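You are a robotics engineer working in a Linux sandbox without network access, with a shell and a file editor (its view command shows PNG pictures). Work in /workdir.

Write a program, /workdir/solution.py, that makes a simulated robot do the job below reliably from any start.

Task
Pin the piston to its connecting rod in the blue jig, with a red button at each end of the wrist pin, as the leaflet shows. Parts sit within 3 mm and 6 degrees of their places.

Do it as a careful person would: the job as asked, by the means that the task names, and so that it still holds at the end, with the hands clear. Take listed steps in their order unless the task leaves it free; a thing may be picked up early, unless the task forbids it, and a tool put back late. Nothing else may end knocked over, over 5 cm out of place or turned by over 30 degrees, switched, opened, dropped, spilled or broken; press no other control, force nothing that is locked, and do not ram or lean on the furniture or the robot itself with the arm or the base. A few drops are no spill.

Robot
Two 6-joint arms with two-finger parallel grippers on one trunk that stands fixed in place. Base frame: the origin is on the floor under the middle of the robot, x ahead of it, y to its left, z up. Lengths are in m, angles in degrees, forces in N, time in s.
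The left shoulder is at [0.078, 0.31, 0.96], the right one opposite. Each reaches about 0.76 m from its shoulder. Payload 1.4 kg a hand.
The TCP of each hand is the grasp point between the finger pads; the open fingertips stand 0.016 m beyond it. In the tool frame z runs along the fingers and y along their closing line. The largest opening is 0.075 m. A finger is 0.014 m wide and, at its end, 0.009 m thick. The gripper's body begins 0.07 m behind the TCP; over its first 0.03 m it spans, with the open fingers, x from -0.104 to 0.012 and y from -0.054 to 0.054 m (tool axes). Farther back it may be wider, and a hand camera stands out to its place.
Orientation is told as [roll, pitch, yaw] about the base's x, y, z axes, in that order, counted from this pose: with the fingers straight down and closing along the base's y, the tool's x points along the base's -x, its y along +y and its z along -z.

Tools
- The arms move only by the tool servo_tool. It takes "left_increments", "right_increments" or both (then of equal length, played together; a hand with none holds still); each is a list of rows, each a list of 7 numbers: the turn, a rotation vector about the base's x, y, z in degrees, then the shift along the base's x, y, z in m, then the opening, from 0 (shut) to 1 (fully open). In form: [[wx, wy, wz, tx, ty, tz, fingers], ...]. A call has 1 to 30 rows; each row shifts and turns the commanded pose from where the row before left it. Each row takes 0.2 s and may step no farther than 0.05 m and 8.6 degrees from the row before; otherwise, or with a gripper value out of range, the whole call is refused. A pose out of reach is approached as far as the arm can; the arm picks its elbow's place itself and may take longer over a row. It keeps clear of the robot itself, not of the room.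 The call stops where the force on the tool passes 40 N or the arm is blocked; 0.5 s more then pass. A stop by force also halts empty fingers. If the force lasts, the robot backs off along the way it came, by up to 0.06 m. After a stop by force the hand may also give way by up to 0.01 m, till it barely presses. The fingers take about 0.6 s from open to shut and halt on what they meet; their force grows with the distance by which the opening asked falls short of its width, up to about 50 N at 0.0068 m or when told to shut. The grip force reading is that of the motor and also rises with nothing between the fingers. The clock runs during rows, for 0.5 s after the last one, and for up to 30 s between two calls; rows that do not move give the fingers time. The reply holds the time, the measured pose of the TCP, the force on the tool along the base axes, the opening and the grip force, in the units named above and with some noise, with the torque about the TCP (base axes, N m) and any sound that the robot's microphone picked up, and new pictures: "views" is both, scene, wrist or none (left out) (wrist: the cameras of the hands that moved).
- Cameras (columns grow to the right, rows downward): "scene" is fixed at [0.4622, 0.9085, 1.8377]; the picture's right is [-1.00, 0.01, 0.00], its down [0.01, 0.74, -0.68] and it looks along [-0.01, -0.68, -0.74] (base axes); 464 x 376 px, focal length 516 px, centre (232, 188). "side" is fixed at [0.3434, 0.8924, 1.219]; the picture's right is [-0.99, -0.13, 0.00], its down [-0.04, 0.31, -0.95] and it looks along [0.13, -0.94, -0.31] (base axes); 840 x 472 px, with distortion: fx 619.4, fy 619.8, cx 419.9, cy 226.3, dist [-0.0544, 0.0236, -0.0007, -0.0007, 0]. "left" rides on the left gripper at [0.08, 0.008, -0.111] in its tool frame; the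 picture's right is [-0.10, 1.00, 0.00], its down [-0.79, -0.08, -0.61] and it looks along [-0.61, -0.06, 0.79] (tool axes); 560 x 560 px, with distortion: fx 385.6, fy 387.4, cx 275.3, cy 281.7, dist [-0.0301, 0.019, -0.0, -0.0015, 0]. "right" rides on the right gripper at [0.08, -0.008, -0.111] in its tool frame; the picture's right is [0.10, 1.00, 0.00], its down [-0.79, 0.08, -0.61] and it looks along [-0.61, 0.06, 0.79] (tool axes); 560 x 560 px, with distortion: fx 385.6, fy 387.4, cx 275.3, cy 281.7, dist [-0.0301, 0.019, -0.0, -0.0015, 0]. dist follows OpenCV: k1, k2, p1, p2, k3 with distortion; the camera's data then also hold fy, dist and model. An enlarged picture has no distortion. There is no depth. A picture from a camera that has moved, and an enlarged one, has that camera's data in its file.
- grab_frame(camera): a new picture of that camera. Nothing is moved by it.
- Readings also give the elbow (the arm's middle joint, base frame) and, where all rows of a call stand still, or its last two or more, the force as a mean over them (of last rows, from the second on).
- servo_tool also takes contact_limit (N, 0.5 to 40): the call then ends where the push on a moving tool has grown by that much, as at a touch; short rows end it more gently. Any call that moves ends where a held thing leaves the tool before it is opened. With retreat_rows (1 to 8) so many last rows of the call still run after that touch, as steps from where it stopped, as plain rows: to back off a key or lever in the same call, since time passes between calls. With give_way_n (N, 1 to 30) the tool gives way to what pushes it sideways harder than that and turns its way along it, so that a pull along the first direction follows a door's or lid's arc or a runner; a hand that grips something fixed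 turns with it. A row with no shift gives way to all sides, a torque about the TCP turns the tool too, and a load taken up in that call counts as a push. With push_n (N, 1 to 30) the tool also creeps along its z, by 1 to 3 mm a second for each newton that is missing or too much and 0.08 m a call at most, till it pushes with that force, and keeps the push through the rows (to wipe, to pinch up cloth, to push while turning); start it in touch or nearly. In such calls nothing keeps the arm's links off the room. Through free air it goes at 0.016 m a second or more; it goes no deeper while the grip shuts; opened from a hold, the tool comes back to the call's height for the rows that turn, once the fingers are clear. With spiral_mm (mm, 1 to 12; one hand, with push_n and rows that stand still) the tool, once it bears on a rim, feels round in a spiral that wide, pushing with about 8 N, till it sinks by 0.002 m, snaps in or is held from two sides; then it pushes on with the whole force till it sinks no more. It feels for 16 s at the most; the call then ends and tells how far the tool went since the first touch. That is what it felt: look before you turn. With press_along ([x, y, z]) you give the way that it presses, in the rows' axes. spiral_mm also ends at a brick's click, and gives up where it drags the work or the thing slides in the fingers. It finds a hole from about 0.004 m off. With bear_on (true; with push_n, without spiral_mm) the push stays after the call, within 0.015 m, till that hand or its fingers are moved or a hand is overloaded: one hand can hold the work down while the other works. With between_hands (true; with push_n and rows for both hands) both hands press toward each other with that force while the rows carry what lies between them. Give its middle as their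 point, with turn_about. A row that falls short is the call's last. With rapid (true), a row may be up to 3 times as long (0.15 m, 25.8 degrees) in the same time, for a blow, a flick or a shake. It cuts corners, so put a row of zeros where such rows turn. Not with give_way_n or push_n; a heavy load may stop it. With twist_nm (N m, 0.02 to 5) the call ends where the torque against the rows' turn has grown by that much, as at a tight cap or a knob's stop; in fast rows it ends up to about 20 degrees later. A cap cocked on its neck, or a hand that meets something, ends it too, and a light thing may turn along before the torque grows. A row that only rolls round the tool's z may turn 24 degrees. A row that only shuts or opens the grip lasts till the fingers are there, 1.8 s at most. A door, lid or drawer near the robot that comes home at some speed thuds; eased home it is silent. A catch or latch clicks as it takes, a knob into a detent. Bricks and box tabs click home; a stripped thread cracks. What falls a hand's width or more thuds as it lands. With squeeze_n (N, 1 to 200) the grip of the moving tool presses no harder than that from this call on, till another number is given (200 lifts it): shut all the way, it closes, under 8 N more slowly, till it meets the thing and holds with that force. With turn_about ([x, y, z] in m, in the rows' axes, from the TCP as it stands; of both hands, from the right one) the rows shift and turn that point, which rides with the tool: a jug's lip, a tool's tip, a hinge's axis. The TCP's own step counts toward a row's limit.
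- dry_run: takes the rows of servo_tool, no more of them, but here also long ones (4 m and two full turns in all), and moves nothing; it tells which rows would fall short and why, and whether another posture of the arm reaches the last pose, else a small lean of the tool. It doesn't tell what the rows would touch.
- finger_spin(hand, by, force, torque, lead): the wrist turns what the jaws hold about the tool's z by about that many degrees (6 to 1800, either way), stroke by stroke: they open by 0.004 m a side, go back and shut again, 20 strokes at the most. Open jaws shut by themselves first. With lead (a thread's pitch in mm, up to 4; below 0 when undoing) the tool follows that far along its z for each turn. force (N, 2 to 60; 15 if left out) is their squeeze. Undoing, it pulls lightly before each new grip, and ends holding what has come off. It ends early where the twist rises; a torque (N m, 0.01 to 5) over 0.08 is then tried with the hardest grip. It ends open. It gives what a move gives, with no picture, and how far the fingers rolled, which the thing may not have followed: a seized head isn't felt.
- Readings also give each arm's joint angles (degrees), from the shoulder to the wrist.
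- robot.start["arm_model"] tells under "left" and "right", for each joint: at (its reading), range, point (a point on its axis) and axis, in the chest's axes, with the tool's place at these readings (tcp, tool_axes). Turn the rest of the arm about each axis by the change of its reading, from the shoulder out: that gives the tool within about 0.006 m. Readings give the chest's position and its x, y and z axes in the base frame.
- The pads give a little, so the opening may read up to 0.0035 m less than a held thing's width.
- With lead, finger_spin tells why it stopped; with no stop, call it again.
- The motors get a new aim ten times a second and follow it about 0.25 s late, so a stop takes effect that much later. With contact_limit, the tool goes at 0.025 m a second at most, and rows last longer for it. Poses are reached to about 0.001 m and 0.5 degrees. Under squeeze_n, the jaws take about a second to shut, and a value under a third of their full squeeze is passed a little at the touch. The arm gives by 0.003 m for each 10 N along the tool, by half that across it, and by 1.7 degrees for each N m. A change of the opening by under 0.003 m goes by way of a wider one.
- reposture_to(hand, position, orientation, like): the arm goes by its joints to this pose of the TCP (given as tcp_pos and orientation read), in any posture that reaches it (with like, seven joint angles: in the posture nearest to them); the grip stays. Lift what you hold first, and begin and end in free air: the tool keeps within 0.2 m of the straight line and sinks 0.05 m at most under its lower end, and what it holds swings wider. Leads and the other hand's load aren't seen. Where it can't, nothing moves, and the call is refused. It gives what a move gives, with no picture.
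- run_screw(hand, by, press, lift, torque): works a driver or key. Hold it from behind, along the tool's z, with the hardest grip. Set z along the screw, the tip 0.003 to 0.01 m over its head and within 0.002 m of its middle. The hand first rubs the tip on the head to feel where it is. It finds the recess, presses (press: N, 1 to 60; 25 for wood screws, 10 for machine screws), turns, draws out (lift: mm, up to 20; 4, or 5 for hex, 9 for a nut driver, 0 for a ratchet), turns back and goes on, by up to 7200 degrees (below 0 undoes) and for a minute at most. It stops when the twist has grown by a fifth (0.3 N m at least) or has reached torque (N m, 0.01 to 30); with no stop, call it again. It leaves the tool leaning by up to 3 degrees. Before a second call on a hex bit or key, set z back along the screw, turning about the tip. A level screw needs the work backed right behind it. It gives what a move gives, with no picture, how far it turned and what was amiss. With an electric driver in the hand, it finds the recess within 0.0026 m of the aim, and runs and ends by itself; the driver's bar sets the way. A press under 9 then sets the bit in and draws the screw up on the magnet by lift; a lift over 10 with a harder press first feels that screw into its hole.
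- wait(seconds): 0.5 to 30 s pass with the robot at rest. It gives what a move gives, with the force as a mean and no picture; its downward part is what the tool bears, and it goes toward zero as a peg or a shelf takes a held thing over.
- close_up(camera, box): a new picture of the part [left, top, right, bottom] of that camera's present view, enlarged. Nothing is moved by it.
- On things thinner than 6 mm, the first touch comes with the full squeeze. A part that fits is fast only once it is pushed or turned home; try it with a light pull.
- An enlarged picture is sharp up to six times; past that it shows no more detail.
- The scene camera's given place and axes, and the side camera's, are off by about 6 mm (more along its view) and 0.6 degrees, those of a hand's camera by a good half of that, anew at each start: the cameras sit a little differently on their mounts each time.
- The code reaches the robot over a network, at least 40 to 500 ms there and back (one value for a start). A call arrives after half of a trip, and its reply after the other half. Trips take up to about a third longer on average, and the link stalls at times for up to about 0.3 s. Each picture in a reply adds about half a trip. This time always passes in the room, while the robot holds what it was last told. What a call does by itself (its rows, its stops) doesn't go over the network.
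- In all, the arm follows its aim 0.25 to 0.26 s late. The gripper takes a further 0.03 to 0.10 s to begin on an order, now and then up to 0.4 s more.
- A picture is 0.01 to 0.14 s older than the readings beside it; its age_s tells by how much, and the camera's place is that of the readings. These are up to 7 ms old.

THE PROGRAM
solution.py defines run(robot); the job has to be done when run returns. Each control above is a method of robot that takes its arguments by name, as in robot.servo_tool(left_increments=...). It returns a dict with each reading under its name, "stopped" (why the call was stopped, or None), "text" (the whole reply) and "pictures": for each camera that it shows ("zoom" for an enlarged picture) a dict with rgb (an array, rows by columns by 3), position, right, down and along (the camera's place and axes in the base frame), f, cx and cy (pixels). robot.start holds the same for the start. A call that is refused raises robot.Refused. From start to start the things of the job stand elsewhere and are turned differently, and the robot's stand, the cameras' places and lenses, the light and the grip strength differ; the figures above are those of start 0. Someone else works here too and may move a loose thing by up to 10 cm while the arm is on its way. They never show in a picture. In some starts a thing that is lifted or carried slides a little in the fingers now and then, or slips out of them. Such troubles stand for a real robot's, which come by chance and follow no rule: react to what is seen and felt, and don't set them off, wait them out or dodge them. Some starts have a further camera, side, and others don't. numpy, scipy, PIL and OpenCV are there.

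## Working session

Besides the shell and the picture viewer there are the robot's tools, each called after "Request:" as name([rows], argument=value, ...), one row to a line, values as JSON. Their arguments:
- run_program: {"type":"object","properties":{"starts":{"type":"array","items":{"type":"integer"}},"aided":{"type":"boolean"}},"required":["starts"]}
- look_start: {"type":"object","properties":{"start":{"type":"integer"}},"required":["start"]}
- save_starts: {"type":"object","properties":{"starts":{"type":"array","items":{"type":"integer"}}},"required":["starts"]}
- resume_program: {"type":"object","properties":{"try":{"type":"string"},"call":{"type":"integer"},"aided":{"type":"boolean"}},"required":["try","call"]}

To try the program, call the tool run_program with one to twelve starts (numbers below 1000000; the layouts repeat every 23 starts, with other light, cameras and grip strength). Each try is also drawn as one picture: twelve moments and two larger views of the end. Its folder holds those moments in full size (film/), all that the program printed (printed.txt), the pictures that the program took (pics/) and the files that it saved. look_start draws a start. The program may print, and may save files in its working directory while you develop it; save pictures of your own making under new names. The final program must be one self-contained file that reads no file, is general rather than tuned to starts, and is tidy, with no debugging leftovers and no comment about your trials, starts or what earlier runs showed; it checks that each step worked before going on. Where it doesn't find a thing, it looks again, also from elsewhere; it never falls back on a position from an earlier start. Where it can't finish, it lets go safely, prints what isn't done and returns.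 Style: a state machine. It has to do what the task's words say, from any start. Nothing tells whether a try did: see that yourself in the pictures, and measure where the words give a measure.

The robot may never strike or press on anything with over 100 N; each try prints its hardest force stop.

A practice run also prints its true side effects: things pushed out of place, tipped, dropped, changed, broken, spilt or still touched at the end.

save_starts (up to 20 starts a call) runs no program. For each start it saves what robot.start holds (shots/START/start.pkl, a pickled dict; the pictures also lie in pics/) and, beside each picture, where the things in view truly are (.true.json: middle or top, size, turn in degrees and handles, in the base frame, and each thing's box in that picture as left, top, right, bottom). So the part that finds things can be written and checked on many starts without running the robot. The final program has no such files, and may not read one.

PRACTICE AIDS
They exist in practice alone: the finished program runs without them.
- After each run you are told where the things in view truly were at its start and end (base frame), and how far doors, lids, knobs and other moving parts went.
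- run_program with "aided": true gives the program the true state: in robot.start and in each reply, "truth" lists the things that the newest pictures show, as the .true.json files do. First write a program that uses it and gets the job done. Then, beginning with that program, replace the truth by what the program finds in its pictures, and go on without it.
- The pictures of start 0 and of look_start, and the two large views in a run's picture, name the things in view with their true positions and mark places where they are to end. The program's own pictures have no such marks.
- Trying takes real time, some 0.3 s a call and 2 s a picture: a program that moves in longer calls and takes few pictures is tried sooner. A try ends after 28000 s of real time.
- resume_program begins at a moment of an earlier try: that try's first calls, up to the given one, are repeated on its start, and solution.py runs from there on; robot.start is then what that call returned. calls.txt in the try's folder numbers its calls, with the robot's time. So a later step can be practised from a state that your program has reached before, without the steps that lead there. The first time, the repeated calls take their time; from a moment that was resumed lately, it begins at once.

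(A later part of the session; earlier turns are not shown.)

```bash
cd /workdir; cat src/50_world.py; cat dev/off.py; cat dev/k3.py; cat dev/wrap.py
```

```text
# ---------------------------------------------------------------- the workplace

TABLE = 0.73
REGION = np.array([(0.2, -0.55), (0.8, 0.6)])  # the part of the table that the arms can touch
REACH = 0.69
PLINTH = (0.16, 0.93)  # front and top of the plate on which the arms stand
CELL = 0.01
SURVEYS = [[(0.36, 0.18, 1.02, -25, -28), (0.47, 0.28, 0.975, -80, -21), (0.34, 0.07, 0.99, 35, -22), (0.26, 0.11, 1.0, -20, 0),
            (0.28, 0.26, 1.02, 0, -12)],
           [(0.40, 0.10, 1.00, -15, -20), (0.42, 0.33, 1.00, -60, -15), (0.38, 0.14, 0.99, 55, -15), (0.27, 0.08, 0.98, -10, -5),
            (0.27, 0.36, 1.0, -10, 0)]]
REST = (0.24, 0.33, 1.01, 0, -12)  # these are the left hand's; the right hand's are their mirror images


def stance(arm, x, y, z, course, lean):
    g = 1 if arm.side == 'left' else -1
    return tool((x, g * y, z), g * course, lean)


def level(T, z=TABLE):
    return pose([*T[:2, 3], z], turn(Z, heading(T[:3, 0])))


class Thing(Node):
    def __init__(self, kind, T):
        super().__init__(T, kind.shape)
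        self.kind, self.fitted, self.missing = kind, False, False
        self.shown = self.quality = 0.0

    @property
    def doubtful(self):
        """Whether the last views show enough of its place, and too little of it there."""
        return self.shown > 0.25 and self.quality < (0.66 if self.kind.lookalikes and not self.fitted else 0.6 if self.parent else 0.42)


class Ground:
    """Where the table is bare, and how far each place is from things that are not known by name."""

    def __init__(self, views, things):
        self.size = np.rint((REGION[1] - REGION[0]) / CELL).astype(int) + 1
        cells = lattice(*REGION, CELL, TABLE)
        seen = np.array([view.sees(cells, things) for view in views])
        self.bare = (seen & self.wood(views, cells)).any(0).reshape(self.size)
        self.bare = ndimage.binary_opening(self.bare, np.ones((2, 2)))
        covered = self.footprints(things)
        self.bare |= covered
        on_table = self.footprint(cells[ndimage.binary_opening(self.bare, iterations=2).ravel()])
        unknown = ~self.bare & ~ndimage.binary_dilation(covered)
        solid = ndimage.binary_opening(seen.any(0).reshape(self.size) & unknown & np.maximum.accumulate(on_table, 0), np.ones((2, 2)))
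        self.open = on_table.any(1, keepdims=True) & np.maximum.accumulate(self.bare[::-1], 0)[::-1]
        self.clutter = ndimage.binary_dilation(ndimage.binary_opening(solid, np.ones((3, 3))))
        self.covered = seen.any(0).reshape(self.size) & ~self.bare
        depth, layers = ndimage.distance_transform_edt(solid), []
        fringe = ndimage.binary_dilation(self.clutter & solid, np.ones((3, 3)), 9, unknown)  # low clutter may go on where it is hidden
        for k in range(32):
            points = cells[solid.ravel()] + k * CELL * Z
            solid[solid] = ~(np.array([view.sees(points) for view in views]) & self.wood(views, points)).any(0)
            layers.append(solid & (k < 10 + 1.5 * depth) | fringe & (k < 4))
        self.wall = REGION[0, 1] + CELL * ((self.bare.sum(0) > 5).argmax() - 0.5)
        self.room = (ndimage.distance_transform_edt(~np.stack(layers, 2)) - 0.5) * CELL

    @staticmethod
    def wood(views, points):
        return np.array([view.sample(view.colour('wood'), view.project(points)) > 0.5 for view in views])

    def index(self, points):
        return np.moveaxis((points - [*REGION[0], TABLE]) / CELL, -1, 0)

    def footprint(self, points):
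        mask = np.zeros(self.size, np.uint8)
        return cv2.fillConvexPoly(mask, cv2.convexHull(np.rint(self.index(points)[1::-1].T).astype(np.int32)), 1) > 0

    def footprints(self, things):
        return np.any([self.footprint(apply(t.T, t.shape.corners)) for t in things], 0)

    def read(self, grid, points):
        return ndimage.map_coordinates(grid.astype(float), self.index(points)[:grid.ndim], order=1, mode='nearest')

    def distance(self, points):
        """How far the points are from clutter, from the wall at the table's right end and from the plinth."""
        return np.min([self.read(self.room, points), points[:, 1] - self.wall, (points[:, ::2] - PLINTH).max(1)], 0)


class World:
    """The arms and the things on the table, kept up to date with the hands' cameras."""

    def __init__(self, robot):
        self.robot, self.belief = robot, Belief()
        self.arms = [Arm(robot, self.belief, side) for side in ('left', 'right')]
        self.things, self.ground, self.last_seen = [], None, {}

    def other(self, arm):
        return self.arms[arm is self.arms[0]]

    def all(self, kind):
        return [thing for thing in self.things if thing.kind is kind]

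    @property
    def jig(self):
        return self.all(JIG)[0]

    def add(self, kind, T):
        thing = Thing(kind, T)
        self.things.append(thing)
        self.set_down(thing, T)
        return thing

    def set_down(self, thing, T, doubt=spread([8, 8, 3], 5)):
        thing.parent, thing.value = None, level(T) if thing.kind.levels else T
        self.belief.reset(thing, spread([30, 30, 0.2], [0.05, 0.05, 10]) if thing.kind.levels else doubt)

    def take(self, arm, thing, seen, grip):
        """The fingers have shut on a thing that was seen at a pose, and have drawn it straight between them."""
        T, closing = inv(arm.hand.T) @ seen, grip[:3, 1]
        middle = apply(T, grip[:3, 3])
        R = swing(T[:3, :3] @ closing, Y) @ T[:3, :3]
        thing.parent, thing.value = arm.hand, pose(middle * [1, 0, 1] - R @ grip[:3, 3], R)
        self.belief.reset(thing, hinged(spread([2, 0.6, 2], [1.5, 4, 1.5]), thing.value[:3, 3]))
        arm.held, arm.bearing = thing, True

    def doubt(self, part):
        """Allow for a part having slid in the fingers or been nudged."""
        for thing in self.things:
            if thing.parent is not None:
                self.belief.loosen(thing, hinged(spread([1, 0.15, 1], [0.4, 2, 0.4]), thing.value[:3, 3]))
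            elif thing is part and thing.kind is PIN and abs(thing.T[2, 2]) > 0.98:  # more surely upright than its rims can show
                thing.value = pose(thing.p, swing(thing.T[:3, 2], np.sign(thing.T[2, 2]) * Z) @ thing.T[:3, :3])
                self.belief.loosen(thing, spread([1.5, 1.5, 0.3], 0.3), keep=(1, 1, 1, 0, 0, 0))
            elif thing is part:
                self.belief.loosen(thing, spread([1.5, 1.5, 0.3], 1.5))
            elif thing.fitted:
                self.belief.loosen(thing, spread([0.3, 0.3, 0.1], 0.3))

    def forget(self, thing):
        self.last_seen[thing.kind] = apply(thing.T, thing.shape.middle)
        self.things.remove(thing)
        self.belief.drop(thing)

    def picture(self, arm, focus=None, radius=0.085):
        """A view from the arm's camera, enlarged about a point if one is given."""
        other = self.other(arm)
        screens = [arm.hand, other.hand, Node(pose(), Balls(other.balls(other.q)[-23:] + [0, 0, 0, 0.004]))]
        if focus is None:
            picture = self.robot.grab_frame(camera=arm.side)['pictures'][arm.side]
            arm.read_picture(picture)
            return View(picture, arm.camera, screens, arm.tint)
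        lens = self.robot.start['pictures'][arm.side]
        q, size = apply(inv(arm.camera.T), focus), np.array(lens['rgb'].shape[1::-1])
        half = np.clip(lens['f'] * radius / q[2], size.min() / 10, size.min() / 2)
        centre = np.clip([lens['cx'], lens['cy']] + lens['f'] * q[:2] / q[2], half, size - half)
        box = np.rint([*(centre - half), *(centre + half)]).astype(int).tolist()
        picture = self.robot.close_up(camera=arm.side, box=box)['pictures']['zoom']
        arm.read_picture(picture)
        return View(picture, arm.camera, screens, arm.tint, (focus, 1.25 * radius))

    def cells(self, kind, others, low=REGION[0], high=REGION[1]):
        """The places between low and high where a thing of this kind could lie."""
        table = lattice(np.maximum(low, REGION[0]), np.minimum(high, REGION[1]), kind.pitch, TABLE)
        cells = [table]
        for stand in others if not kind.levels else ():
            near = table[np.linalg.norm(table - apply(stand.T, stand.shape.middle), axis=1) < stand.shape.radius]
            cells += [near[stand.distance(near + (z - 1) * MM * Z) < 0] + z * MM * Z for z in stand.kind.levels]
        cells = np.vstack(cells)
        for thing in others:
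            core = cells + kind.heights.mean() * Z
            near = np.flatnonzero(np.linalg.norm(core - apply(thing.T, thing.shape.middle), axis=1) < thing.shape.radius)
            cells = np.delete(cells, near[thing.distance(core[near]) < (-0.007 if thing.kind.levels else 0.004)], 0)
        around = cells[:, None] + ring(circle(min(kind.shape.radius, 0.06) + 0.012, 10), 0)
        ground = self.ground
        allowed = ground.open & ~ground.clutter if kind in (PIN, BUTTON) else ndimage.binary_dilation(ground.open, np.ones((1, 11)))
        within_reach = cdist(cells[:, :2], [arm.chain.points[0, :2] for arm in self.arms]).min(1) < REACH
        return cells[within_reach & (ground.read(ground.covered, around).mean(1) < 0.6) & (ground.read(allowed, cells) > 0.5)]

    def search(self, views, kind):
        """The best match for a thing that lies anywhere, or leans on something near where it was last seen."""
        matches = [find(views, kind, self.cells(kind, self.things), self.things)]
        if matches[0][0] < 0.66 and kind in self.last_seen:
            centre, pitch, top = self.last_seen[kind][:2], max(kind.pitch, 0.005), 0.13 if kind is BUTTON else 0.11
            spots = np.vstack([lattice(centre - 0.16, centre + 0.16, pitch, TABLE + z) for z in np.arange(0.009, top, pitch)])
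            for thing in self.things:
                spots = spots[thing.distance(spots) > 0.004]
            matches.append(find(views, kind, spots, self.things, search=tumbled))
        return max(matches, key=lambda found: found[0])

    # ------------------------------------------------------------ the survey

    def snapshot(self, arm):
        """A view that stays valid when the arm has moved on."""
        view = self.picture(arm)
        hand = Node(arm.hand.value, arm.hand.shape, arm.joints.under(arm.base))
        self.belief.reset(hand, SLACK)
        view.camera, view.screens = arm.camera.under(hand), [hand] + [screen.frozen() for screen in view.screens[1:]]
        if arm.tint is None:
            arm.tint = view.tint
            self.belief.fit([view], [hand])
        return view

    def sight_jig(self, views):
        """Find the jig in single views, as the cameras' places are only roughly known at first."""
        belief, cells = self.belief, lattice(*REGION, JIG.pitch, TABLE)
        sights = [(quality, inv(view.camera.T) @ T, view) for view in views
                  for quality, T in [find([view], JIG, cells, doubt=spread([10, 10, 15], 3), count=2)] if quality]
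        sights.sort(key=lambda sight: -sight[0])
        if not sights or sights[0][0] < 0.45:
            raise Setback('the jig was not seen')
        jig = self.add(JIG, sights[0][2].camera.T @ sights[0][1])
        prior = belief.save()
        for quality, T, view in sights:
            before, tries = belief.save(), []
            for aligned in (False, True):
                if aligned:
                    belief.align(jig, view.camera, T)
                tries.append((agreement(belief.fit([view], [jig], prior=before if aligned else None), 0.05), belief.save()))
                belief.restore(before)
                if tries[0][0] > max(quality, 0.6):
                    break
            belief.restore(max(tries + [(0.6, before)], key=lambda t: t[0])[1])
        belief.fit(views, [jig], prior=prior)
        return prior

    def take_stock(self, views):
        """Find the things that are missing from the list in the views of a survey."""
        belief = self.belief
        if self.things:
            prior = belief.save()
            for view in views:
                self.correct([view])
            belief.P = prior[1]
            for thing in self.correct(views, prior):
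                if not thing.fitted and thing.kind is not JIG:
                    self.forget(thing)
            prior = None
        else:
            prior = self.sight_jig(views)
        for kinds in ((STRIP, ROD, PISTON, CRADLE), (BUTTON, BUTTON, PIN)):
            self.ground = Ground(views, self.things)
            for kind in kinds:
                if len(self.all(kind)) < kinds.count(kind):
                    quality, T = self.search(views, kind)
                    if quality > 0.54:
                        self.add(kind, T)
            belief.fit(views, self.things, self.things, prior=prior and belief.extended(prior))
            prior = None
        self.ground = Ground(views, self.things)
        for view in views:
            belief.drop(view.screens[0])

    # ------------------------------------------------------------ keeping track

    def correct(self, views, prior=None):
        """Fit all things to the views; returns those that are plainly not where they were thought to be."""
        belief, bodies, astray = self.belief, list(self.things), []
        before, hands = belief.save(), [arm.hand for arm in self.arms if arm.held]
        while True:
            if prior or len(views) == 1:
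                outlines = belief.fit(views, bodies, self.things, prior=prior)
            else:
                for view in sorted(views, key=lambda view: any(view.camera.parent is thing.parent for thing in self.things)):
                    belief.fit([view], bodies + hands, self.things, reaches=(9, 4))
                outlines = belief.fit(views, bodies + hands, self.things, reaches=(5, 3), prior=before)
            for body in bodies:
                own = [o for o in outlines if o.body is body]
                body.shown, body.quality = sum(o.share for o in own), agreement(own)
                if body.parent:
                    body.quality = min([body.quality] + [o.agreement() + 0.05 for o in own if o.share > 0.3])
                body.missing &= body.quality < 0.6
            worst = min((b for b in bodies if b.doubtful), key=lambda b: b.quality - bool(b.parent), default=None)
            if worst is None:
                return astray
            belief.restore(before)
            bodies.remove(worst)
            astray.append(worst)

    def refit(self, thing, views):
        """Try the ways in which a thing may have shifted on the spot or in the fingers; tells whether one fits."""
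        belief, before, T, tries = self.belief, self.belief.save(), thing.value, []
        doubt, slips = spread(4, 7), [pose()]
        if thing.parent:
            down, doubt = -thing.parent.T[2, :3] * [1, 0, 1], hinged(spread([4, 0.5, 4], [2, 7, 2]), T[:3, 3])
            slips = [pose(slide * down, turn(Y, sag)) for sag in (0, 12, -12, 25, -25, 40, -40) for slide in (0, 0.009, 0.018)]
        guesses = [(T, 0 * doubt, 0.07)] + [(slip @ T, doubt, 0) for slip in slips]
        guesses += [(T @ other, doubt, 0) for other in thing.kind.lookalikes if not thing.fitted]
        for thing.value, doubt, head_start in guesses:
            belief.loosen(thing, doubt)
            quality = agreement(belief.fit(views, [thing], self.things), 0.05) + head_start
            tries.append((quality * (thing.kind is PIN or hue(views, thing, thing.kind, ()) > 0.4), belief.save()))
            belief.restore(before)
            if tries[-1][0] > 0.72:
                break
        quality, state = max(tries, key=lambda t: t[0])
        belief.restore(state if quality > 0.53 else before)
        return quality > 0.53

    def retrace(self, thing, views):
        """Look for a thing that has moved, first close by and then farther off."""
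        if self.refit(thing, views):
            return True
        if thing.parent or thing.fitted:
            return False
        others = [t for t in self.things if t is not thing]
        quality, T = find(views, thing.kind, self.cells(thing.kind, others, thing.p[:2] - 0.13, thing.p[:2] + 0.13), others)
        if quality < 0.52:
            return False
        self.set_down(thing, T)
        self.belief.fit(views, [thing], self.things)
        return True

    def likeliest(self, thing, poses, views):
        """Put a thing at that one of some poses which the views bear out best."""
        def support(T):
            thing.value = T
            outlines = [o for o in (Outline(view, thing, self.things) for view in views) if len(o) >= 8]
            for o in outlines:
                o.search(3 * o.grain)
            return sum(o.share * (o.agreement() - 0.5) for o in outlines)

        self.set_down(thing, max(poses, key=support), spread([0.5, 0.5, 1.5], 1))

    def look(self, *views):
        """Bring the state up to date; returns the things that were not found."""
        before, astray = self.belief.save(), self.correct(views)
        if any(thing.parent or thing.kind is JIG for thing in astray):
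            self.belief.restore(before)
            for arm in self.arms:
                self.belief.loosen(arm.hand, 9 * SLACK)
            for thing in self.things:
                self.belief.loosen(thing, spread([1.5, 1.5, 0.3], 0.3))
            astray = self.correct(views)
        for thing in astray:
            thing.missing = thing.kind is not JIG and not self.retrace(thing, views)
        return [thing for thing in astray if thing.missing]
exec(open('/workdir/dev/v.py').read())
cv2.setNumThreads(1)
KINDS={k.name:k for k in (JIG,CRADLE,STRIP,PISTON,ROD,PIN,BUTTON)}
class Fake:
    n=0; truth=[]
    def __init__(s,st=None): s.start=st
    def grab_frame(s,camera): return s.rep
class Un(pickle.Unpickler):
    def persistent_load(s,p):
        return {'robot':lambda:s.robot,'kind':lambda n:KINDS[n],'shape':lambda n:KINDS[n].shape,'class':lambda n:globals()[n],'fwd':lambda:None,'step':lambda i:STEPS[i]}[p[0]](*p[1:])
def thaw(path):
    path=glob.glob(path)[0]
    u=Un(open(path,'rb')); u.robot=Fake(pickle.load(open((glob.glob(os.path.dirname(path)+'/start.pkl')+['/workdir/dev/start.pkl'])[0],'rb'))); o,state,n=u.load()
    job,views=o if isinstance(o,tuple) else (o,[])
    for a in job.world.arms:
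        a.joints.forward=functools.lru_cache(maxsize=32)(a.chain.forward)
    for nd in job.world.belief.nodes+[x for v in views for x in [v.camera,*v.screens]]:
        for c in nd.chain():
            if isinstance(c,Joints): c.forward=c.owner.forward
    for v in views: v.rgb=cv2.imdecode(v.rgb,1); v.unexplained=np.ones(v.rgb.shape[:2],np.float32)
    fresh=Job(u.robot)
    for k,v in fresh.__dict__.items(): job.__dict__.setdefault(k,v)
    for k,v in fresh.world.__dict__.items(): job.world.__dict__.setdefault(k,v)
    return job,views
def survey_data(n,which=0):
    """world, views, truth for start n"""
    if n<104:
        st,shots,LL,RL=load(f'01[45]_start{n}'); R=Fake(st); W=World(R); views=[]
        for cam,qL,qR,rL,rR,rep in shots[-8:]:
            W.arms[0].read(rL); W.arms[1].read(rR); R.rep=rep; views.append(W.snapshot(W.arms[cam=='right']))
        tr=[t for s in shots for t in s[-1]['truth']]
    else:
        d=sorted(glob.glob(f'/workdir/runs/*_start{n}/sv_*.pkl'))[0].rsplit('/',1)[0]
        job,views=thaw(sorted(glob.glob(d+'/sv_*.pkl'))[which]); W=job.world
        tr=[t for _,ts in json.load(open(d+'/truth.json')) for t in ts]
    return W,views,list({(t['name'],tuple(np.round(t['centre'],2))):t for t in tr}.values())
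def terr(b,truth):
    c=apply(b.T,[{PISTON:-0.0085,ROD:0.0835}.get(b.kind,0),0,0]); ts=[np.array(x['centre']) for x in truth if x['name'].endswith(b.kind.name)]
    return min((c-x for x in ts),key=np.linalg.norm)*1e3 if ts else None
def save_stage(W,views,truth,name):
    pickle.dump(([(b.kind.name,b.T) for b in W.things],[(cv2.imencode('.png',v.rgb)[1],v.f,v.centre,v.tint,v.camera.T,[(s.T,s.shape.centres,s.shape.radii) if isinstance(s.shape,Balls) else (s.T,) for s in v.screens]) for v in views],truth),open(f'/workdir/dev/sv/{name}.pkl','wb'))
ST=None
def load_stage(name):
    global ST
    ST=ST or pickle.load(open('/workdir/dev/start.pkl','rb'))
    th,vs,truth=pickle.load(open(f'/workdir/dev/sv/{name}.pkl','rb')); W=World(Fake(ST))
    for k,T in th: W.add(KINDS[k],T)
    views=[View({'rgb':cv2.imdecode(im,1),'f':f,'cx':c[0]+.5,'cy':c[1]+.5},Node(T),[Node(s[0],Balls(np.c_[s[1],s[2]]) if len(s)>1 else hand_shape(75.0)) for s in sc],tint) for im,f,c,tint,T,sc in vs]
    return W,views,truth
exec(open('/workdir/dev/off.py').read())
job,_=thaw('/workdir/runs/050_start258/cp_85.pkl'); W,P=job.world,job.planner; th=job.part
print(th.T, [(t.kind.name,(t.p*1e3).round()) for t in W.things])
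grips=[g for g in GRIPS[PISTON] if encloses(PISTON,g)]
for a in W.arms:
  for g in grips:
    for k,tw in enumerate(PISTON.twins):
        T=th.T@tw@g.T
        if T[2,2]>-0.3: continue
        q,m=a.solve(T)
        if m>-15:
            qq,ms=a.solve(np.array([backed(T,d) for d in (HOVER,0.02,0.01)]+[T]))
            print(a.side,'w',g.width,'lean %.0f to %.0f'%(angle(T[:3,2],-Z),heading(T[:3,2])),'back' if T[2,0]>0 else '','m %.0f'%m,ms.round(),np.degrees(q).round(),'clear',[round(P.clearance(a.balls(j,g.opening),[th])*1e3) for j in qq],'cramp %.1f'%P.cramp(a,th,T,g.opening,[0*Z]))
print(np.degrees(W.arms[0].chain.limits).round().T, len(P.parking(th)))
print([(a.side,g.width,g.cost) for a,g,A,B in job.route(th)])


# ================================================================ development only
import pickle, json, os, time, traceback, io
cv2.setNumThreads(1)
np.set_printoptions(precision=1, suppress=True, linewidth=200)
U6=np.array([1e3,1e3,1e3,57.3,57.3,57.3])
OPT=OPTIONS
T0=time.time()
LOG=open('log.txt','w',buffering=1)
def log(*a): print(*a,file=LOG)
class Proxy:
    all_truth=[]
    def __init__(s,robot): s.r,s.start,s.n,s.Refused,s.truth,s.t=robot,robot.start,0,robot.Refused,[],0
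    def __getattr__(s,name):
        f=getattr(s.r,name)
        def call(**kw):
            s.n+=1; rep=f(**kw); s.t=rep.get('t',s.t); s.last=rep
            if rep.get('pictures') and 'truth' in rep: s.truth=s.truth[-12:]+[(s.n,t) for t in rep['truth']]; s.all_truth.append((s.n,rep['truth']))
            if rep.get('stopped') or 'sound' in rep and rep['sound']: log('   !!',s.n,rep.get('stopped'),rep.get('sound'))
            if name in ('servo_tool','wait'):
                odd=[l for l in rep['text'].split('\n') if l and not l.startswith(('t:','left_','right_','chest','left joints allow','stops so far','right joints allow','truth'))]
                if odd: log('   TEXT',s.n,' | '.join(odd)[:400])
            return rep
        return call
KINDS={k.name:k for k in (JIG,CRADLE,STRIP,PISTON,ROD,PIN,BUTTON)}
class Pk(pickle.Pickler):
    def persistent_id(s,o):
        if isinstance(o,Proxy): return ('robot',)
        if isinstance(o,Kind): return ('kind',o.name)
        if isinstance(o,Step): return ('step',STEPS.index(o))
        if isinstance(o,Shape):
            for k in KINDS.values():
                if k.shape is o: return ('shape',k.name)
        if isinstance(o,type) and globals().get(o.__name__) is o and o.__module__==Job.__module__: return ('class',o.__name__)
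        if isinstance(o,functools._lru_cache_wrapper): return ('fwd',)
class Un(pickle.Unpickler):
    def persistent_load(s,p):
        return {'robot':lambda:s.robot,'kind':lambda n:KINDS[n],'shape':lambda n:KINDS[n].shape,'class':lambda n:globals()[n],'fwd':lambda:None,'step':lambda i:STEPS[i]}[p[0]](*p[1:])
def thaw(path,robot):
    u=Un(open(path,'rb')); u.robot=robot; job,state,n=u.load()
    robot.start=pickle.load(open(os.path.dirname(path)+'/start.pkl','rb')); robot.n=n
    for a in job.world.arms: a.joints.forward=functools.lru_cache(maxsize=32)(a.chain.forward)
    fresh=Job(robot)
    for k,v in fresh.__dict__.items(): job.__dict__.setdefault(k,v)
    if isinstance(job.setbacks,int): job.setbacks=[0]*6
    for t in job.world.things: t.__dict__.setdefault('missing',False)
    if job.world.ground: job.world.ground.__dict__.setdefault('wall',REGION[0, 1] + CELL * ((job.world.ground.bare.sum(0) > 5).argmax() - 0.5))
    for k,v in fresh.world.__dict__.items(): job.world.__dict__.setdefault(k,v)
    for a,b in zip(job.world.arms,fresh.world.arms):
        for k,v in b.__dict__.items(): a.__dict__.setdefault(k,v)
    return job,state
def overlay(view,things,extra=()):
    im=view.rgb.copy()
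    for b in (*things,*extra):
        o=Outline(view,b,things,500)
        for u in np.rint(o.pixels).astype(int): im[u[1],u[0]]=(0,255,0) if b in things else (255,255,0)
    return im
def true_err(W,b):
    R=W.robot; c=apply(b.T,[{PISTON:-0.0085,ROD:0.0835}.get(b.kind,0),0,0]); ts=[np.array(x['centre']) for n,x in R.truth if n>=R.n-1 and x['name'].endswith(b.kind.name)]
    return min((c-x for x in ts),key=np.linalg.norm)*1e3 if ts else None
def wrapm(cls,name):
    def deco(f):
        old=getattr(cls,name); g=lambda s,*a,**k: f(old,s,*a,**k); g.__name__=name; setattr(cls,name,g)
    return deco
def save_views(W,views,tag=''):
    for i,v in enumerate(views): cv2.imwrite(f'v{W.robot.n:03d}_{i}{tag}.jpg',overlay(v,W.things,[a.hand for a in W.arms if a.camera is v.camera])[::-1,::-1,::-1],[1,88])
def keep_look(W,views,tag='lk'):
    raw=[v.rgb for v in views]; mem=[v.memory for v in views]
    for v in views: v.rgb,v.memory,v.unexplained=cv2.imencode('.png',v.rgb)[1],{},None
    with open(f'{tag}_{W.robot.n:03d}.pkl','wb') as f: Pk(f).dump(((JOB,views),None,W.robot.n))
    for v,r,m in zip(views,raw,mem): v.rgb,v.memory,v.unexplained=r,m,np.ones(r.shape[:2],np.float32)
@wrapm(World,'look')
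def _(old,W,*views):
    keep_look(W,views); t=time.time(); lost=old(W,*views); save_views(W,views)
    log(f'  look #{W.robot.n} {time.time()-t:.1f}s',' '.join(f'{b.kind.name[:3]}{b.quality:.2f}/{b.shown:.1f}' for b in W.things if getattr(b,'shown',0)>0.05),'LOST '+str([b.kind.name for b in lost]) if lost else '',
        *(['err',true_err(W,JOB.part)] if W.robot.truth and JOB.part else []))
    return lost
@wrapm(World,'take_stock')
def _(old,W,views):
    keep_look(W,views,'sv'); t=time.time()
    try: old(W,views)
    finally: save_views(W,views,'s')
    log(f'  stock {time.time()-t:.0f}s',*[f'{b.kind.name} {b.p*1e3} up{angle(b.T[:3,2],Z):.0f};' for b in W.things])
@wrapm(Job,'offset')
def _(old,J,step,part):
    r=old(J,step,part); log(f'    offset depth {r[0]*1e3:.1f} (mouth {step.mouth*1e3:.0f}) aside {r[1]*1e3} tilt {r[2]:.1f}'); return r
def tell(T):
    z=T[:3,2]; return '(%.2f %.2f lean %.0f to %.0f%s)'%(T[0,3],T[1,3],angle(z,-Z),heading(z),'' if T[2,0]<0 else ' back')
@wrapm(Planner,'route')
def _(old,P,*a,**k):
    t=time.time(); legs=old(P,*a,**k); log(f'  route {time.time()-t:.1f}s',' | '.join(f'{a.side[0]} w{g.width:.0f} {tell(A@g.T)}->{tell(B@g.T)}' for a,g,A,B in legs)); return legs
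@wrapm(Planner,'way')
def _(old,P,arm,q):
    t=time.time(); r=old(P,arm,q); log(f'  way {arm.side[0]} {time.time()-t:.1f}s to {tell(arm.pose_at(q))} n{len(r[0])} lack {r[1]*1e3:.0f}'); return r
@wrapm(Arm,'follow')
def _(old,A,st,*a,**k):
    T=A.pose_at(st[-1]); g0=gap(A.hand.T,T)*U6
    try: old(A,st,*a,**k)
    finally:
        g=gap(A.hand.T,T)*U6; f=k.get('force')
        log(f'  move #{A.robot.n} {A.side[0]} want {g0[:3]} left {g[:3]} {np.linalg.norm(g[3:]):.1f}d bias {np.degrees(A.bias)} F {A.force}',*(['push',np.array(f,float)] if f is not None else []),f'w{A.width:.1f}')
        DATA.write(json.dumps([A.side,A.q.tolist(),A.aim.tolist(),f is not None,A.held.kind.name if A.bearing else None,A.held.value.tolist() if A.bearing else None,A.force.tolist(),A.robot.last[A.side+'_torque']])+'\n')
DATA=open('moves.txt','w',buffering=1)
@wrapm(Job,'attempt')
def _(old,J,state):
    R=J.world.robot; log(f'== {state.__name__} #{R.n} t={R.t:.0f} cpu={time.process_time():.0f} step {len(J.fitted)}')
    with open(f'cp_{R.n}.pkl','wb') as f: Pk(f).dump((J,state.__name__,R.n))
    if [state.__name__,len(J.fitted)]==OPT.get('stop') or max(J.setbacks)>=OPT.get('setbacks',99) or time.time()-T0>OPT.get('minutes',999)*60: return None
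    return old(J,state)
_print=print
def print(*a,**k):
    if 'file' not in k: _print('  >>',*a,file=LOG)
    _print(*a,**k)
def run(robot):
    global JOB
    R=Proxy(robot)
    try:
        if OPT.get('resume'): JOB,state=thaw(OPT['resume'],R)
        else: JOB,state=Job(R),'survey'
        pickle.dump(R.start,open('start.pkl','wb'))
        if OPT.get('script'): exec(open(OPT['script']).read(),globals())
        else: JOB.run(getattr(JOB,OPT.get('state') or state))
    except Exception: log(traceback.format_exc()); _print(traceback.format_exc()[-600:])
    json.dump(R.all_truth,open('truth.json','w')); log('end',R.n,R.t,time.process_time())
```

```bash
cd /workdir; cat src/20_shapes.py; cat src/35_find.py; cat runs/051_start281/printed.txt | tail -20; ls runs/051_start281 | grep -v -E "^(cp_|lk_)" | tr '\n' ' '; grep -n -E "stock" runs/051_start281/log.txt; sed -n '/== fetch #218/,/== survey #231/p' runs/051_start281/log.txt
```

```text
# ---------------------------------------------------------------- the things (mm)

def piston_shape():
    """Origin on the pin's bore; x from crown to skirt, z along the bore."""
    s = Shape().lathe([(50.2, -38.2), (51, -37.4), (51, -18.6)], axis=0, n=72)
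    for x in (-33.6, -32.2, -29.1, -27.7, -24.9, -21.0):
        s.line(ring(circle(51, 72), x, 0), ring(circle(1, 72), 0, 0), every=4)
    boss = [(-18.6, -19.1), (13.3, -19.1), (19.2, -13.2), (19.2, 13.2), (13.3, 19.1), (-18.6, 19.1)]
    for g in (1, -1):
        s.prism(boss, g * 13.1, g * 49.8)
        s.line(ring(circle(12.2), g * 49.8), g * Z).line(ring(circle(12.2), g * 13.1), -g * Z)
        outer, inner = (g * circle(r, 17, span=(-39.8, 39.8)) for r in (51, 46.4))
        s.prism(np.vstack([outer, inner[::-1]]), -18.6, 20.9, axis=0, solid=False)
        for k in range(0, 16, 4):
            s.prism([*outer[k:k + 5:2], 1.003 * inner[k + 4], 1.003 * inner[k]], -18.6, 20.9, axis=0, edges=False)
        arc = g * circle(51, 13, span=(-28, 28))
        patch = np.vstack([ring(arc, -14.1, 0), ring(arc[::-1], 17, 0)])
        s.line(patch, unit(patch * [0, 1, 1]))
        for h in (1, -1):
            s.box(-18.6, 12.8, h * 19.1, h * 40, g * 26.4, g * 30.9)
    return s.done()


def rod_shape():
    """Origin in the middle of the small end; x towards the big end, z along the bores."""
    s = Shape().lathe([(15.9, -12), (17.2, -10.7), (17.2, 10.7), (15.9, 12)])
    side = np.vstack([circle(37, 12, span=(0, 55)), [(21, 44), (-21, 44)], circle(37, 12, span=(125, 180))])
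    s.prism(np.vstack([side[:-1], -side[:-1]]) + [145.4, 0], -12, 12, solid=False)
    s.lathe([(37, -12), (37, 12)], centre=(145.4, 0), n=24, edges=False).box(124.4, 166.4, -44, 44, -12, 12, edges=False)
    flank = np.array([(12, 9), (100.3, 12.8), (118, 24.9)])
    s.prism(np.vstack([flank, flank[::-1] * [1, -1]]), -7.3, 7.3, solid=False)
    for part in (flank[:2], flank[1:]):
        s.prism(np.vstack([part, part[::-1] * [1, -1]]), -7.3, 7.3, edges=False)
    for g in (1, -1):
        for outline in (circle(12.2), circle(13.6), circle(28.1, 64, (145.4, 0))):
            s.line(ring(outline, g * 12), g * Z)
        s.line(ring([(26, -5.3), (98, -8.6), (98, 8.6), (26, 5.3)], g * 7.3), g * Z)
        s.lathe([(6, 166.4), (6, 174)], centre=(g * 36, 0), axis=0, n=6, edges=False)
    return s.done()


def plug_shape(radius, half, chamfer, hole):
    s = Shape().lathe([(radius - chamfer, -half), (radius, chamfer - half), (radius, half - chamfer), (radius - chamfer, half)])
    return s.line(ring(circle(hole), half), Z).line(ring(circle(hole), -half), -Z).done()


def add_seat(s, top):
    """The pads and V-blocks on which the piston lies."""
    s.box(-19.3, 23.6, -20.7, 20.7, top, top + 2.8).box(-38, -19.8, -14.9, 14.9, top, top + 1.5)
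    for g in (1, -1):
        s.prism([(g * 21.2, top), (g * 53.4, top), (g * 53.4, top + 30.1), (g * 50.6, top + 30.1)], -37.6, -20.1, axis=0)
    return s


def jig_shape():
    """Origin under the peg; x towards the platform for the big end."""
    s = add_seat(Shape().box(-59.3, 233.4, -61.3, 61.3, 0, 12.2, 1.5), 12.2)
    s.box(-49.5, -38.7, -29.5, 29.5, 12.2, 34.5, 1.5).box(117.6, 226.5, -51.4, 51.4, 12.2, 51.4, 1)
    for g in (1, -1):
        s.box(117.6, 226.5, g * 47.6, g * 51.3, 51.4, 57)
    s.lathe([(1.95, 15), (1.95, 23.1), (1.15, 23.9)], n=16)
    return s.line(ring(rectangle(127, 217.3, 21.5, 39.8), -51.4, 1), -Y).done()


def cradle_shape():
    return add_seat(Shape().box(-49.2, 34.4, -57.2, 57.2, 0, 7.6, 1.5), 7.6).done()


def strip_shape():
    s = Shape().box(-68.6, 68.6, -20.9, 20.9, 0, 7.6, 1.5).lathe([(6.5, 7.6), (6.5, 21), (4.2, 22.7)], n=24)
    for x in (-47.8, 47.8):
        s.lathe([(1.9, 7.6), (1.9, 15), (1, 16)], centre=(x, 0), n=12)
    return s.done()


FINGER = np.array([(15, -4.7, 7.1, -0.25, 2.65), (-11.4, -28.8, 7.2, 0.8, 7.3), (-28, -42.2, 7.3, 1.5, 14.2),
                   (-45, -72, 8, 2, 26), (-61, -94, 8, 2, 26)])  # z, from x, to x, inner and outer face


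@functools.lru_cache(maxsize=32)
def hand_shape(width):
    """The gripper in its tool frame; only the outline of the fingers' ends is matched."""
    s, h = Shape(skin=-1.5), width / 2
    for g in (1, -1):
        rings = [ring(rectangle(x0, x1, g * (h + inner), g * (h + outer)), z) for z, x0, x1, inner, outer in FINGER]
        s.loft(rings[:3], solid=False)
        for k in range(len(rings) - 1):
            s.loft(rings[k:k + 2], edges=False)
    s.edge_list = [E[E[:, :2, 2].max(1) > FINGER[2, 0] * MM + 1e-6] for E in s.edge_list]
    s.box(-98, 10, -h - 22, h + 22, -70, -55, edges=False).box(-104, 12, -54, 54, -100, -70, edges=False).done()
    s.crease[:] = False
    return s


# ---------------------------------------------------------------- finding things

class Kind:
    """A sort of thing: how it looks and how it can rest on a level surface.

    Twins are the turns that leave it unchanged, lookalikes those that leave much of its outline unchanged."""

    def __init__(self, name, shape, colour, probes, rests, pitch, twins=(np.eye(3),), lookalikes=(), levels=(), weight=0.0, balance=0.0):
        self.name, self.shape, self.colour, self.pitch = name, shape, colour, pitch * MM
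        self.levels, self.weight, self.balance = levels, weight, balance * MM * X
        self.probes = np.array(probes, float) * MM
        self.rests = np.array([turn(Z, yaw) @ R for R, yaws in rests for yaw in yaws])
        self.heights = np.array([self.height(R) for R in self.rests])
        self.twins, self.lookalikes = np.array([pose(R=R) for R in twins]), [pose(R=R) for R in lookalikes]
        self.alike = np.einsum('aij,bik,tkj->abt', self.rests, self.rests, np.array(twins), optimize=True).max(2) > 2.8
        self.template = functools.cache(self.template)

    def height(self, R):
        return -(self.shape.corners @ R[2]).min()

    def template(self, key, count=56):
        """Points on the edges that show from the direction key, and the edges' directions."""
        S, sight = self.shape, unit(np.array(key, float))
        camera = Node(pose(S.middle + 0.4 * sight, swing(Z, -sight)))
        blank = {'rgb': np.empty((1200, 1200, 0)), 'f': 800, 'cx': 600, 'cy': 600}
        outline = Outline(View(blank, camera), Node(pose(), S), most=3 * count)
        chosen, room = [], np.full(len(outline), np.inf)
        for _ in range(count):
            chosen.append(np.argmax(np.minimum(room, 999) * np.where(S.drawn[outline.edge], 0.7, 1)))
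            room = np.minimum(room, np.linalg.norm(outline.pixels - outline.pixels[chosen[-1]], axis=1))
        return outline.local[chosen], unit(S.b - S.a)[outline.edge[chosen]]


def match_tile(view, kind, cells):
    """How well each way of resting on each of some neighbouring cells fits the view's edges and colours."""
    middle, lift = cells.mean(0), kind.heights[:, None, None] * Z
    sight = unit(view.camera.p - middle - lift[:, 0] - kind.rests @ kind.shape.middle)
    keys = np.rint(5 * np.einsum('kij,ki->kj', kind.rests, sight)).astype(int)
    points, tangents = np.array([kind.template(tuple(key)) for key in keys]).swapaxes(0, 1) @ kind.rests.swapaxes(1, 2)
    pixels = view.project(middle + lift + points)
    normals = (view.project(middle + lift + points + MM * tangents) - pixels)[..., ::-1] * [1, -1]
    probes = view.project(middle + lift + kind.probes @ kind.rests.swapaxes(1, 2))
    anchor = middle + kind.heights.mean() * Z
    centre, places = view.project(anchor), view.project(cells - middle + anchor)
    depth = (cells - middle + anchor - view.camera.p) @ view.camera.T[:3, 2]
    level = int(np.clip(np.rint(0.65 * kind.pitch * view.f / depth.mean()), 2, 8))

    def carried(template):
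        scale = (depth.mean() / depth).astype(np.float32)[:, None, None, None]
        return places.astype(np.float32)[:, None, None] + scale * (template - centre).astype(np.float32)

    return view.evidence(level, carried(pixels), normals).mean(2) + 0.4 * view.sample(view.colour(kind.colour), carried(probes)).mean(2)


def halo(view, kind, centres):
    """How much of its own colour would surround a thing at each of these places."""
    around = ring(circle(1.3 * kind.shape.radius, 12), 0) @ view.camera.T[:3, :3].T
    return view.sample(view.colour(kind.colour), view.project(centres[:, None] + around)).mean(1)


def candidates(views, kind, cells, screens):
    """Resting poses on the cells (points on the surfaces that things may lie on), the likeliest first."""
    core, views = cells + kind.heights.mean() * Z, [view.without(screens) for view in views]
    seen = np.array([view.sees(core, screens) for view in views])
    tones = np.array([view.sample(view.colour(kind.colour), view.project(core)) for view in views])
    likely = (seen * tones).sum(0) > 0.3 * np.maximum(seen.sum(0), 1)
    if kind.colour == 'red':
        halos = np.array([halo(view, kind, core[likely]) for view in views])
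        likely[likely] = (seen[:, likely] * halos).sum(0) < 0.25 * seen[:, likely].sum(0)
    cells, seen = cells[likely], seen[:, likely]
    tiles = np.unique(np.floor(cells[:, :2] / 0.06), axis=0, return_inverse=True)[1].ravel()
    score = np.zeros((len(cells), len(kind.rests)))
    for tile in range(tiles.max(initial=-1) + 1):
        inside = np.flatnonzero(tiles == tile)
        weight = np.full(len(inside), 0.6)
        for i in np.argsort(-seen[:, inside].mean(1) + 0.5 * np.array([np.linalg.norm(v.camera.p - cells[inside[0]]) for v in views]))[:4]:
            shown = seen[i, inside]
            if shown.any():
                score[inside[shown]] += match_tile(views[i], kind, cells[inside[shown]])
                weight += shown
        score[inside] /= weight[:, None]
    while score.max(initial=0) > 0:
        i, rest = np.unravel_index(score.argmax(), score.shape)
        yield pose(cells[i] + kind.heights[rest] * Z, kind.rests[rest])
        apart = np.linalg.norm(cells - cells[i], axis=1)
        score[np.ix_(apart < 1.9 * kind.pitch, kind.alike[rest])] = 0
        score[apart < 0.04] -= 0.01


def match_poses(view, kind, middles, turns, blur):
    """How well each of any poses fits the view's edges and colours, give or take blur."""
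    sight = np.einsum('kij,ki->kj', turns, unit(view.camera.p - middles))
    keys, which = np.unique(np.rint(3 * sight).astype(int), axis=0, return_inverse=True)
    points, tangents = np.array([kind.template(tuple(key)) for key in keys])[which.ravel()].swapaxes(0, 1) @ turns.swapaxes(1, 2)
    origins = (middles - turns @ kind.shape.middle)[:, None]
    pixels = view.project(origins + points)
    normals = (view.project(origins + points + MM * tangents) - pixels)[..., ::-1] * [1, -1]
    level = int(np.clip(np.rint(blur * view.f / np.linalg.norm(view.camera.p - middles.mean(0))), 2, 8))
    probes = view.project(origins + kind.probes @ turns.swapaxes(1, 2))
    return view.evidence(level, pixels, normals).mean(1) + 0.4 * view.sample(view.colour(kind.colour), probes).mean(1)


def tumbled(views, kind, spots, screens):
    """Poses at any slant for a thing that has fallen onto others, with its middle near one of the spots; the likeliest first."""
    views, random = [view.without(screens) for view in views], np.random.default_rng(0)
    seen = np.array([view.sees(spots, screens) for view in views])
    tones = np.array([view.sample(view.colour(kind.colour), view.project(spots)) for view in views])
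    likely = (seen * tones).sum(0) > np.maximum(0.6 * seen.sum(0), 1.2)
    middles, seen = spots[likely], seen[:, likely]
    if not likely.any():
        return
    turns, corners = np.tile(np.eye(3), (len(middles), 1, 1)), kind.shape.corners[::1 + len(kind.shape.corners) // 100] - kind.shape.middle
    for count, kept, shift, slant in ((200000, 600, 0.5, 3), (30000, 300, 0.6, 0.12), (15000, 150, 0.35, 0.06), (6000, 3000, 0.2, 0.03)):
        parents = random.integers(len(middles), size=count)
        middles, seen = middles[parents] + random.normal(0, shift * kind.pitch, (count, 3)), seen[:, parents]
        turns = Rotation.from_quat(random.normal([0, 0, 0, 1], slant / 2, (count, 4))).as_matrix() @ turns[parents]
        rise = middles[:, 2] + (turns[:, 2] @ corners.T).min(1) - TABLE
        score, weight = np.where((rise > -0.006) & (rise < (0.06 if kind.weight > 2 else 0.12)), 0, -np.inf), np.full(count, 0.6)
        for i in np.argsort(-seen.mean(1))[:5]:
            for batch in np.array_split(np.flatnonzero(seen[i] & (score > -np.inf)), 1 + count // 20000):
                if len(batch):
                    score[batch] += match_poses(views[i], kind, middles[batch], turns[batch], 1.5 * shift * kind.pitch)
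                    weight[batch] += 1
        best = np.argsort(-score / weight)[:kept]
        middles, turns, seen = middles[best], turns[best], seen[:, best]
    while len(middles):
        yield pose(middles[0] - turns[0] @ kind.shape.middle, turns[0])
        alike = np.einsum('kij,til,tlj->kt', turns, np.broadcast_to(turns[0], kind.twins[:, :3, :3].shape), kind.twins[:, :3, :3]).max(1) > 2.9
        others = ~alike | (np.linalg.norm(middles - middles[0], axis=1) > 1.5 * kind.pitch)
        middles, turns = middles[others], turns[others]


def hue(views, body, kind, screens):
    """The share of the body's probe points that show its colour."""
    points = apply(body.T, kind.probes)
    values = np.concatenate([view.sample(view.colour(kind.colour), view.project(points[view.sees(points, screens)])) for view in views])
    return float(values.mean()) if len(values) else 0.0


def find(views, kind, cells, screens=(), doubt=spread([4, 4, 3], 6), count=16, search=candidates):
    """The quality and the pose of the best match for a thing of this kind. The cameras are taken as right."""
    def match(T):
        body, belief = Node(T, kind.shape), Belief()
        belief.reset(body, doubt)
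        near = sorted(views, key=lambda v: np.linalg.norm(v.camera.p - body.p) - v.sees(apply(T, kind.probes), screens).mean())[:4]
        outlines = belief.fit(near, [body], screens)
        return agreement(outlines, 0.2) * min(1, 0.5 + hue(near, body, kind, screens)), body.T

    best = 0.0, None
    for tried, T in enumerate(itertools.islice(search(views, kind, cells, screens), count)):
        if best[0] > 0.72 - 0.01 * tried:
            break
        best = max(best, match(T), key=lambda found: found[0])
    others = [match(best[1] @ other) for other in kind.lookalikes if 0.3 < best[0] < 0.68]
    return max([best] + others, key=lambda found: found[0])


def lattice(low, high, pitch, z):
    axes = [np.arange(a, b + pitch / 2, pitch) for a, b in zip(low, high)]
    return np.stack(np.meshgrid(*axes, [z], indexing='ij'), -1).reshape(-1, 3)


def yaws(period, step):
    return np.arange(0, period, step)


FLAT, FLIP = np.eye(3), turn(X, 180)
ROUND = [turn(Z, spin) @ R for R in (FLAT, FLIP) for spin in yaws(360, 15)]
JIG = Kind('jig', jig_shape(), 'blue', [(x, y, 12) for x in (10, 45, 80) for y in (-45, 45)] + [(x, y, 50) for x in (130, 205) for y in (-30, 30)],
           [(FLAT, yaws(360, 5))], 10, levels=(12.2, 51.4))
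CRADLE = Kind('cradle', cradle_shape(), 'grey', [(x, y, 8) for x in (-36, 20) for y in (-48, 0, 48)], [(FLAT, yaws(360, 6))], 6, levels=(9,))
STRIP = Kind('strip', strip_shape(), 'grey', [(x, y, 8) for x in (-52, -20, 20, 52) for y in (-11, 11)], [(FLAT, yaws(180, 5))], 5, levels=(7.6,))
PISTON = Kind('piston', piston_shape(), 'grey', [(x, *yz) for x in (-30, 5) for yz in circle(35, 4)],
              [(turn(X, roll), yaws(360, 12)) for roll in yaws(180, 18)] + [(turn(Y, tilt), yaws(180, 12)) for tilt in (-90, 90)],
              8, [FLAT, FLIP], [turn(X, roll) for roll in yaws(180, 20)[1:]], weight=4.8, balance=-16)
ROD = Kind('rod', rod_shape(), 'grey', [(x, 0, 7) for x in (22, 45, 70, 95, 110)] + [(145, y, 12) for y in (-36, 36)],
           [(FLAT, yaws(360, 4))], 6, [FLAT, FLIP], weight=5.6, balance=105)
PIN = Kind('pin', plug_shape(11.7, 31.5, 1.5, 7.5), 'mirror', [(0, 0, z) for z in (-24, -12, 0, 12, 24)], [(FLAT, [0]), (turn(Y, 90), yaws(180, 10))], 4, ROUND, weight=1.2)
BUTTON = Kind('button', plug_shape(11.6, 9, 1.2, 2.5), 'red', [(*xy, 0) for xy in circle(7, 4)],
              [(FLAT, [0]), (turn(Y, 90), yaws(180, 15)), (turn(Y, 27), yaws(360, 30))], 3, ROUND, weight=0.15)
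test ['drop', 4, 0, 'grip']
Setback: the right arm was stopped: stopped in row 14 (right hand): the held thing left the tool; the commanded pose is now the measured one.
Setback: no grip that is within reach leads to the jig.
Setback: no grip that is within reach leads to the jig.
Setback: no grip that is within reach leads to the jig.
Setback: no grip that is within reach leads to the jig.
Setback: no grip that is within reach leads to the jig.
Setback: no grip that is within reach leads to the jig.
calls.txt film film.png log.txt moves.txt pics printed.txt solution.py start.pkl sv_038.pkl sv_268.pkl sv_302.pkl sv_336.pkl truth.json v038_0s.jpg v038_1s.jpg v038_2s.jpg v038_3s.jpg v038_4s.jpg v038_5s.jpg v038_6s.jpg v038_7s.jpg v038_8s.jpg v038_9s.jpg v042_0.jpg v044_0.jpg v046_0.jpg v049_0.jpg v056_0.jpg v056_1.jpg v058_0.jpg v058_1.jpg v061_0.jpg v061_1.jpg v064_0.jpg v064_1.jpg v067_0.jpg v067_1.jpg v070_0.jpg v070_1.jpg v075_0.jpg v075_1.jpg v078_0.jpg v081_0.jpg v083_0.jpg v085_0.jpg v087_0.jpg v091_0.jpg v100_0.jpg v102_0.jpg v109_0.jpg v114_0.jpg v116_0.jpg v118_0.jpg v121_0.jpg v128_0.jpg v128_1.jpg v130_0.jpg v130_1.jpg v134_0.jpg v134_1.jpg v137_0.jpg v137_1.jpg v140_0.jpg v140_1.jpg v143_0.jpg v143_1.jpg v146_0.jpg v146_1.jpg v149_0.jpg v149_1.jpg v152_0.jpg v152_1.jpg v155_0.jpg v155_1.jpg v158_0.jpg v158_1.jpg v161_0.jpg v161_1.jpg v164_0.jpg v164_1.jpg v169_0.jpg v169_1.jpg v172_0.jpg v174_0.jpg v176_0.jpg v179_0.jpg v189_0.jpg v189_1.jpg v191_0.jpg v191_1.jpg v195_0.jpg v195_1.jpg v198_0.jpg v198_1.jpg v201_0.jpg v201_1.jpg v204_0.jpg v204_1.jpg v207_0.jpg v207_1.jpg v210_0.jpg v210_1.jpg v213_0.jpg v213_1.jpg v218_0.jpg v218_1.jpg v223_0.jpg v225_0.jpg v227_0.jpg v268_0s.jpg v268_1s.jpg v268_2s.jpg v268_3s.jpg v268_4s.jpg v268_5s.jpg v268_6s.jpg v268_7s.jpg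 v268_8s.jpg v268_9s.jpg v302_0s.jpg v302_1s.jpg v302_2s.jpg v302_3s.jpg v302_4s.jpg v302_5s.jpg v302_6s.jpg v302_7s.jpg v302_8s.jpg v302_9s.jpg v336_0s.jpg v336_1s.jpg v336_2s.jpg v336_3s.jpg v336_4s.jpg v336_5s.jpg v336_6s.jpg v336_7s.jpg v336_8s.jpg v336_9s.jpg 17:  stock 322s jig [558.2  80.2 729.6] up0; strip [409.2  58.6 730.6] up0; rod [ 366.3 -222.3  739.4] up0; piston [417.  381.7 767. ] up90; cradle [407.2 202.9 729.8] up0; button [354.2 -81.6 736.6] up2; button [301.   40.6 736.8] up3; pin [340.7  66.8 734.6] up89;
250:  stock 80s jig [557.5  77.7 729.7] up0; strip [408.   56.1 731.7] up2; rod [556.3  78.8 793.3] up0; piston [557.1  78.2 793.9] up0; cradle [406.8 201.  729.9] up0; button [557.2  78.  753.9] up1; button [300.2  39.  736.7] up2; pin [337.5  74.  734. ] up91;
284:  stock 12s jig [557.3  77.8 729.7] up0; strip [407.8  56.3 731.5] up2; rod [556.1  78.9 793.3] up0; piston [556.8  78.3 794. ] up0; cradle [406.5 201.  729.9] up0; button [557.   78.1 753.9] up1; button [299.9  38.9 737. ] up2; pin [337.3  74.3 734.5] up91;
322:  stock 12s jig [557.   77.8 729.6] up0; strip [407.5  56.4 731.6] up2; rod [555.8  79.  793.3] up0; piston [556.6  78.4 793.9] up0; cradle [406.2 201.  729.9] up0; button [556.7  78.1 753.9] up1; button [299.6  38.9 737.1] up2; pin [337.   74.3 734.4] up91;
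== fetch #218 t=710 cpu=145 step 3
  route 45.7s r w23 (0.36 0.06 lean 3 to 42)->(0.39 -0.09 lean 0 to 30 back) | r w23 (0.41 -0.13 lean 25 to 120 back)->(0.56 0.07 lean 65 to 75)
  way r 1.5s to (0.36 0.06 lean 3 to 42) n1 lack 21
  way l 0.1s to (0.24 0.33 lean 12 to 0) n1 lack 0
  move #220 l want [-215.4  183.7   21.4] left [ 0.3 -1.2  0.9] 0.5d bias [ 0.4 -0.5  0.5 -0.3 -0.   0.1] F [ 0.9  0.  -0.1] w75.0
  way r 0.3s to (0.36 0.06 lean 3 to 42) n3 lack 0
  move #222 r want [-137.   131.7  -59. ] left [ 1.4 -0.3  1.9] 0.4d bias [-0.2 -0.2  0.3 -0.3 -0.3 -0.2] F [-0.5  0.3  0.3] w38.6
  look #223 0.5s str0.62/0.7 cra0.59/0.2 but0.77/1.0 pin0.72/1.0 
  move #224 r want [ -0.7   2.3 -26.2] left [ 1.9 -0.1  0.2] 0.3d bias [-0.2  0.  -0.3  0.1 -0.2 -0.3] F [ 0.7  0.9 -1. ] w38.6
  look #225 0.6s str0.57/0.5 cra0.54/0.2 but0.79/1.0 pin0.75/1.0 
  move #226 r want [  0.4   0.3 -17.6] left [ 0.4 -3.4 -0.4] 0.3d bias [-0.2 -0.5  0.5 -0.5 -0.2 -0.4] F [ 0.  -0.3  0.2] w38.6
  look #227 0.9s str0.36/0.4 cra0.66/0.1 but0.81/1.0 pin0.77/1.0 
   !! 229 stopped in row 14 (right hand): the held thing left the tool; the commanded pose is now the measured one None
   TEXT 229 stopped in row 14 (right hand): the held thing left the tool; the commanded pose is now the measured one
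  move #230 r want [-0.  0. 50.] left [-0.6 -0.3 -1.6] 0.5d bias [-0.2  0.1 -0.3 -0.  -0.2 -0.3] F [ 1.   0.4 -0.4] w0.1
  >> Setback: the right arm was stopped: stopped in row 14 (right hand): the held thing left the tool; the commanded pose is now the measured one.
== recover #230 t=780 cpu=172 step 3
    offset depth 25.9 (mouth 82) aside [   1.2 -246.9    0. ] tilt 88.1
== survey #231 t=782 cpu=172 step 3
```

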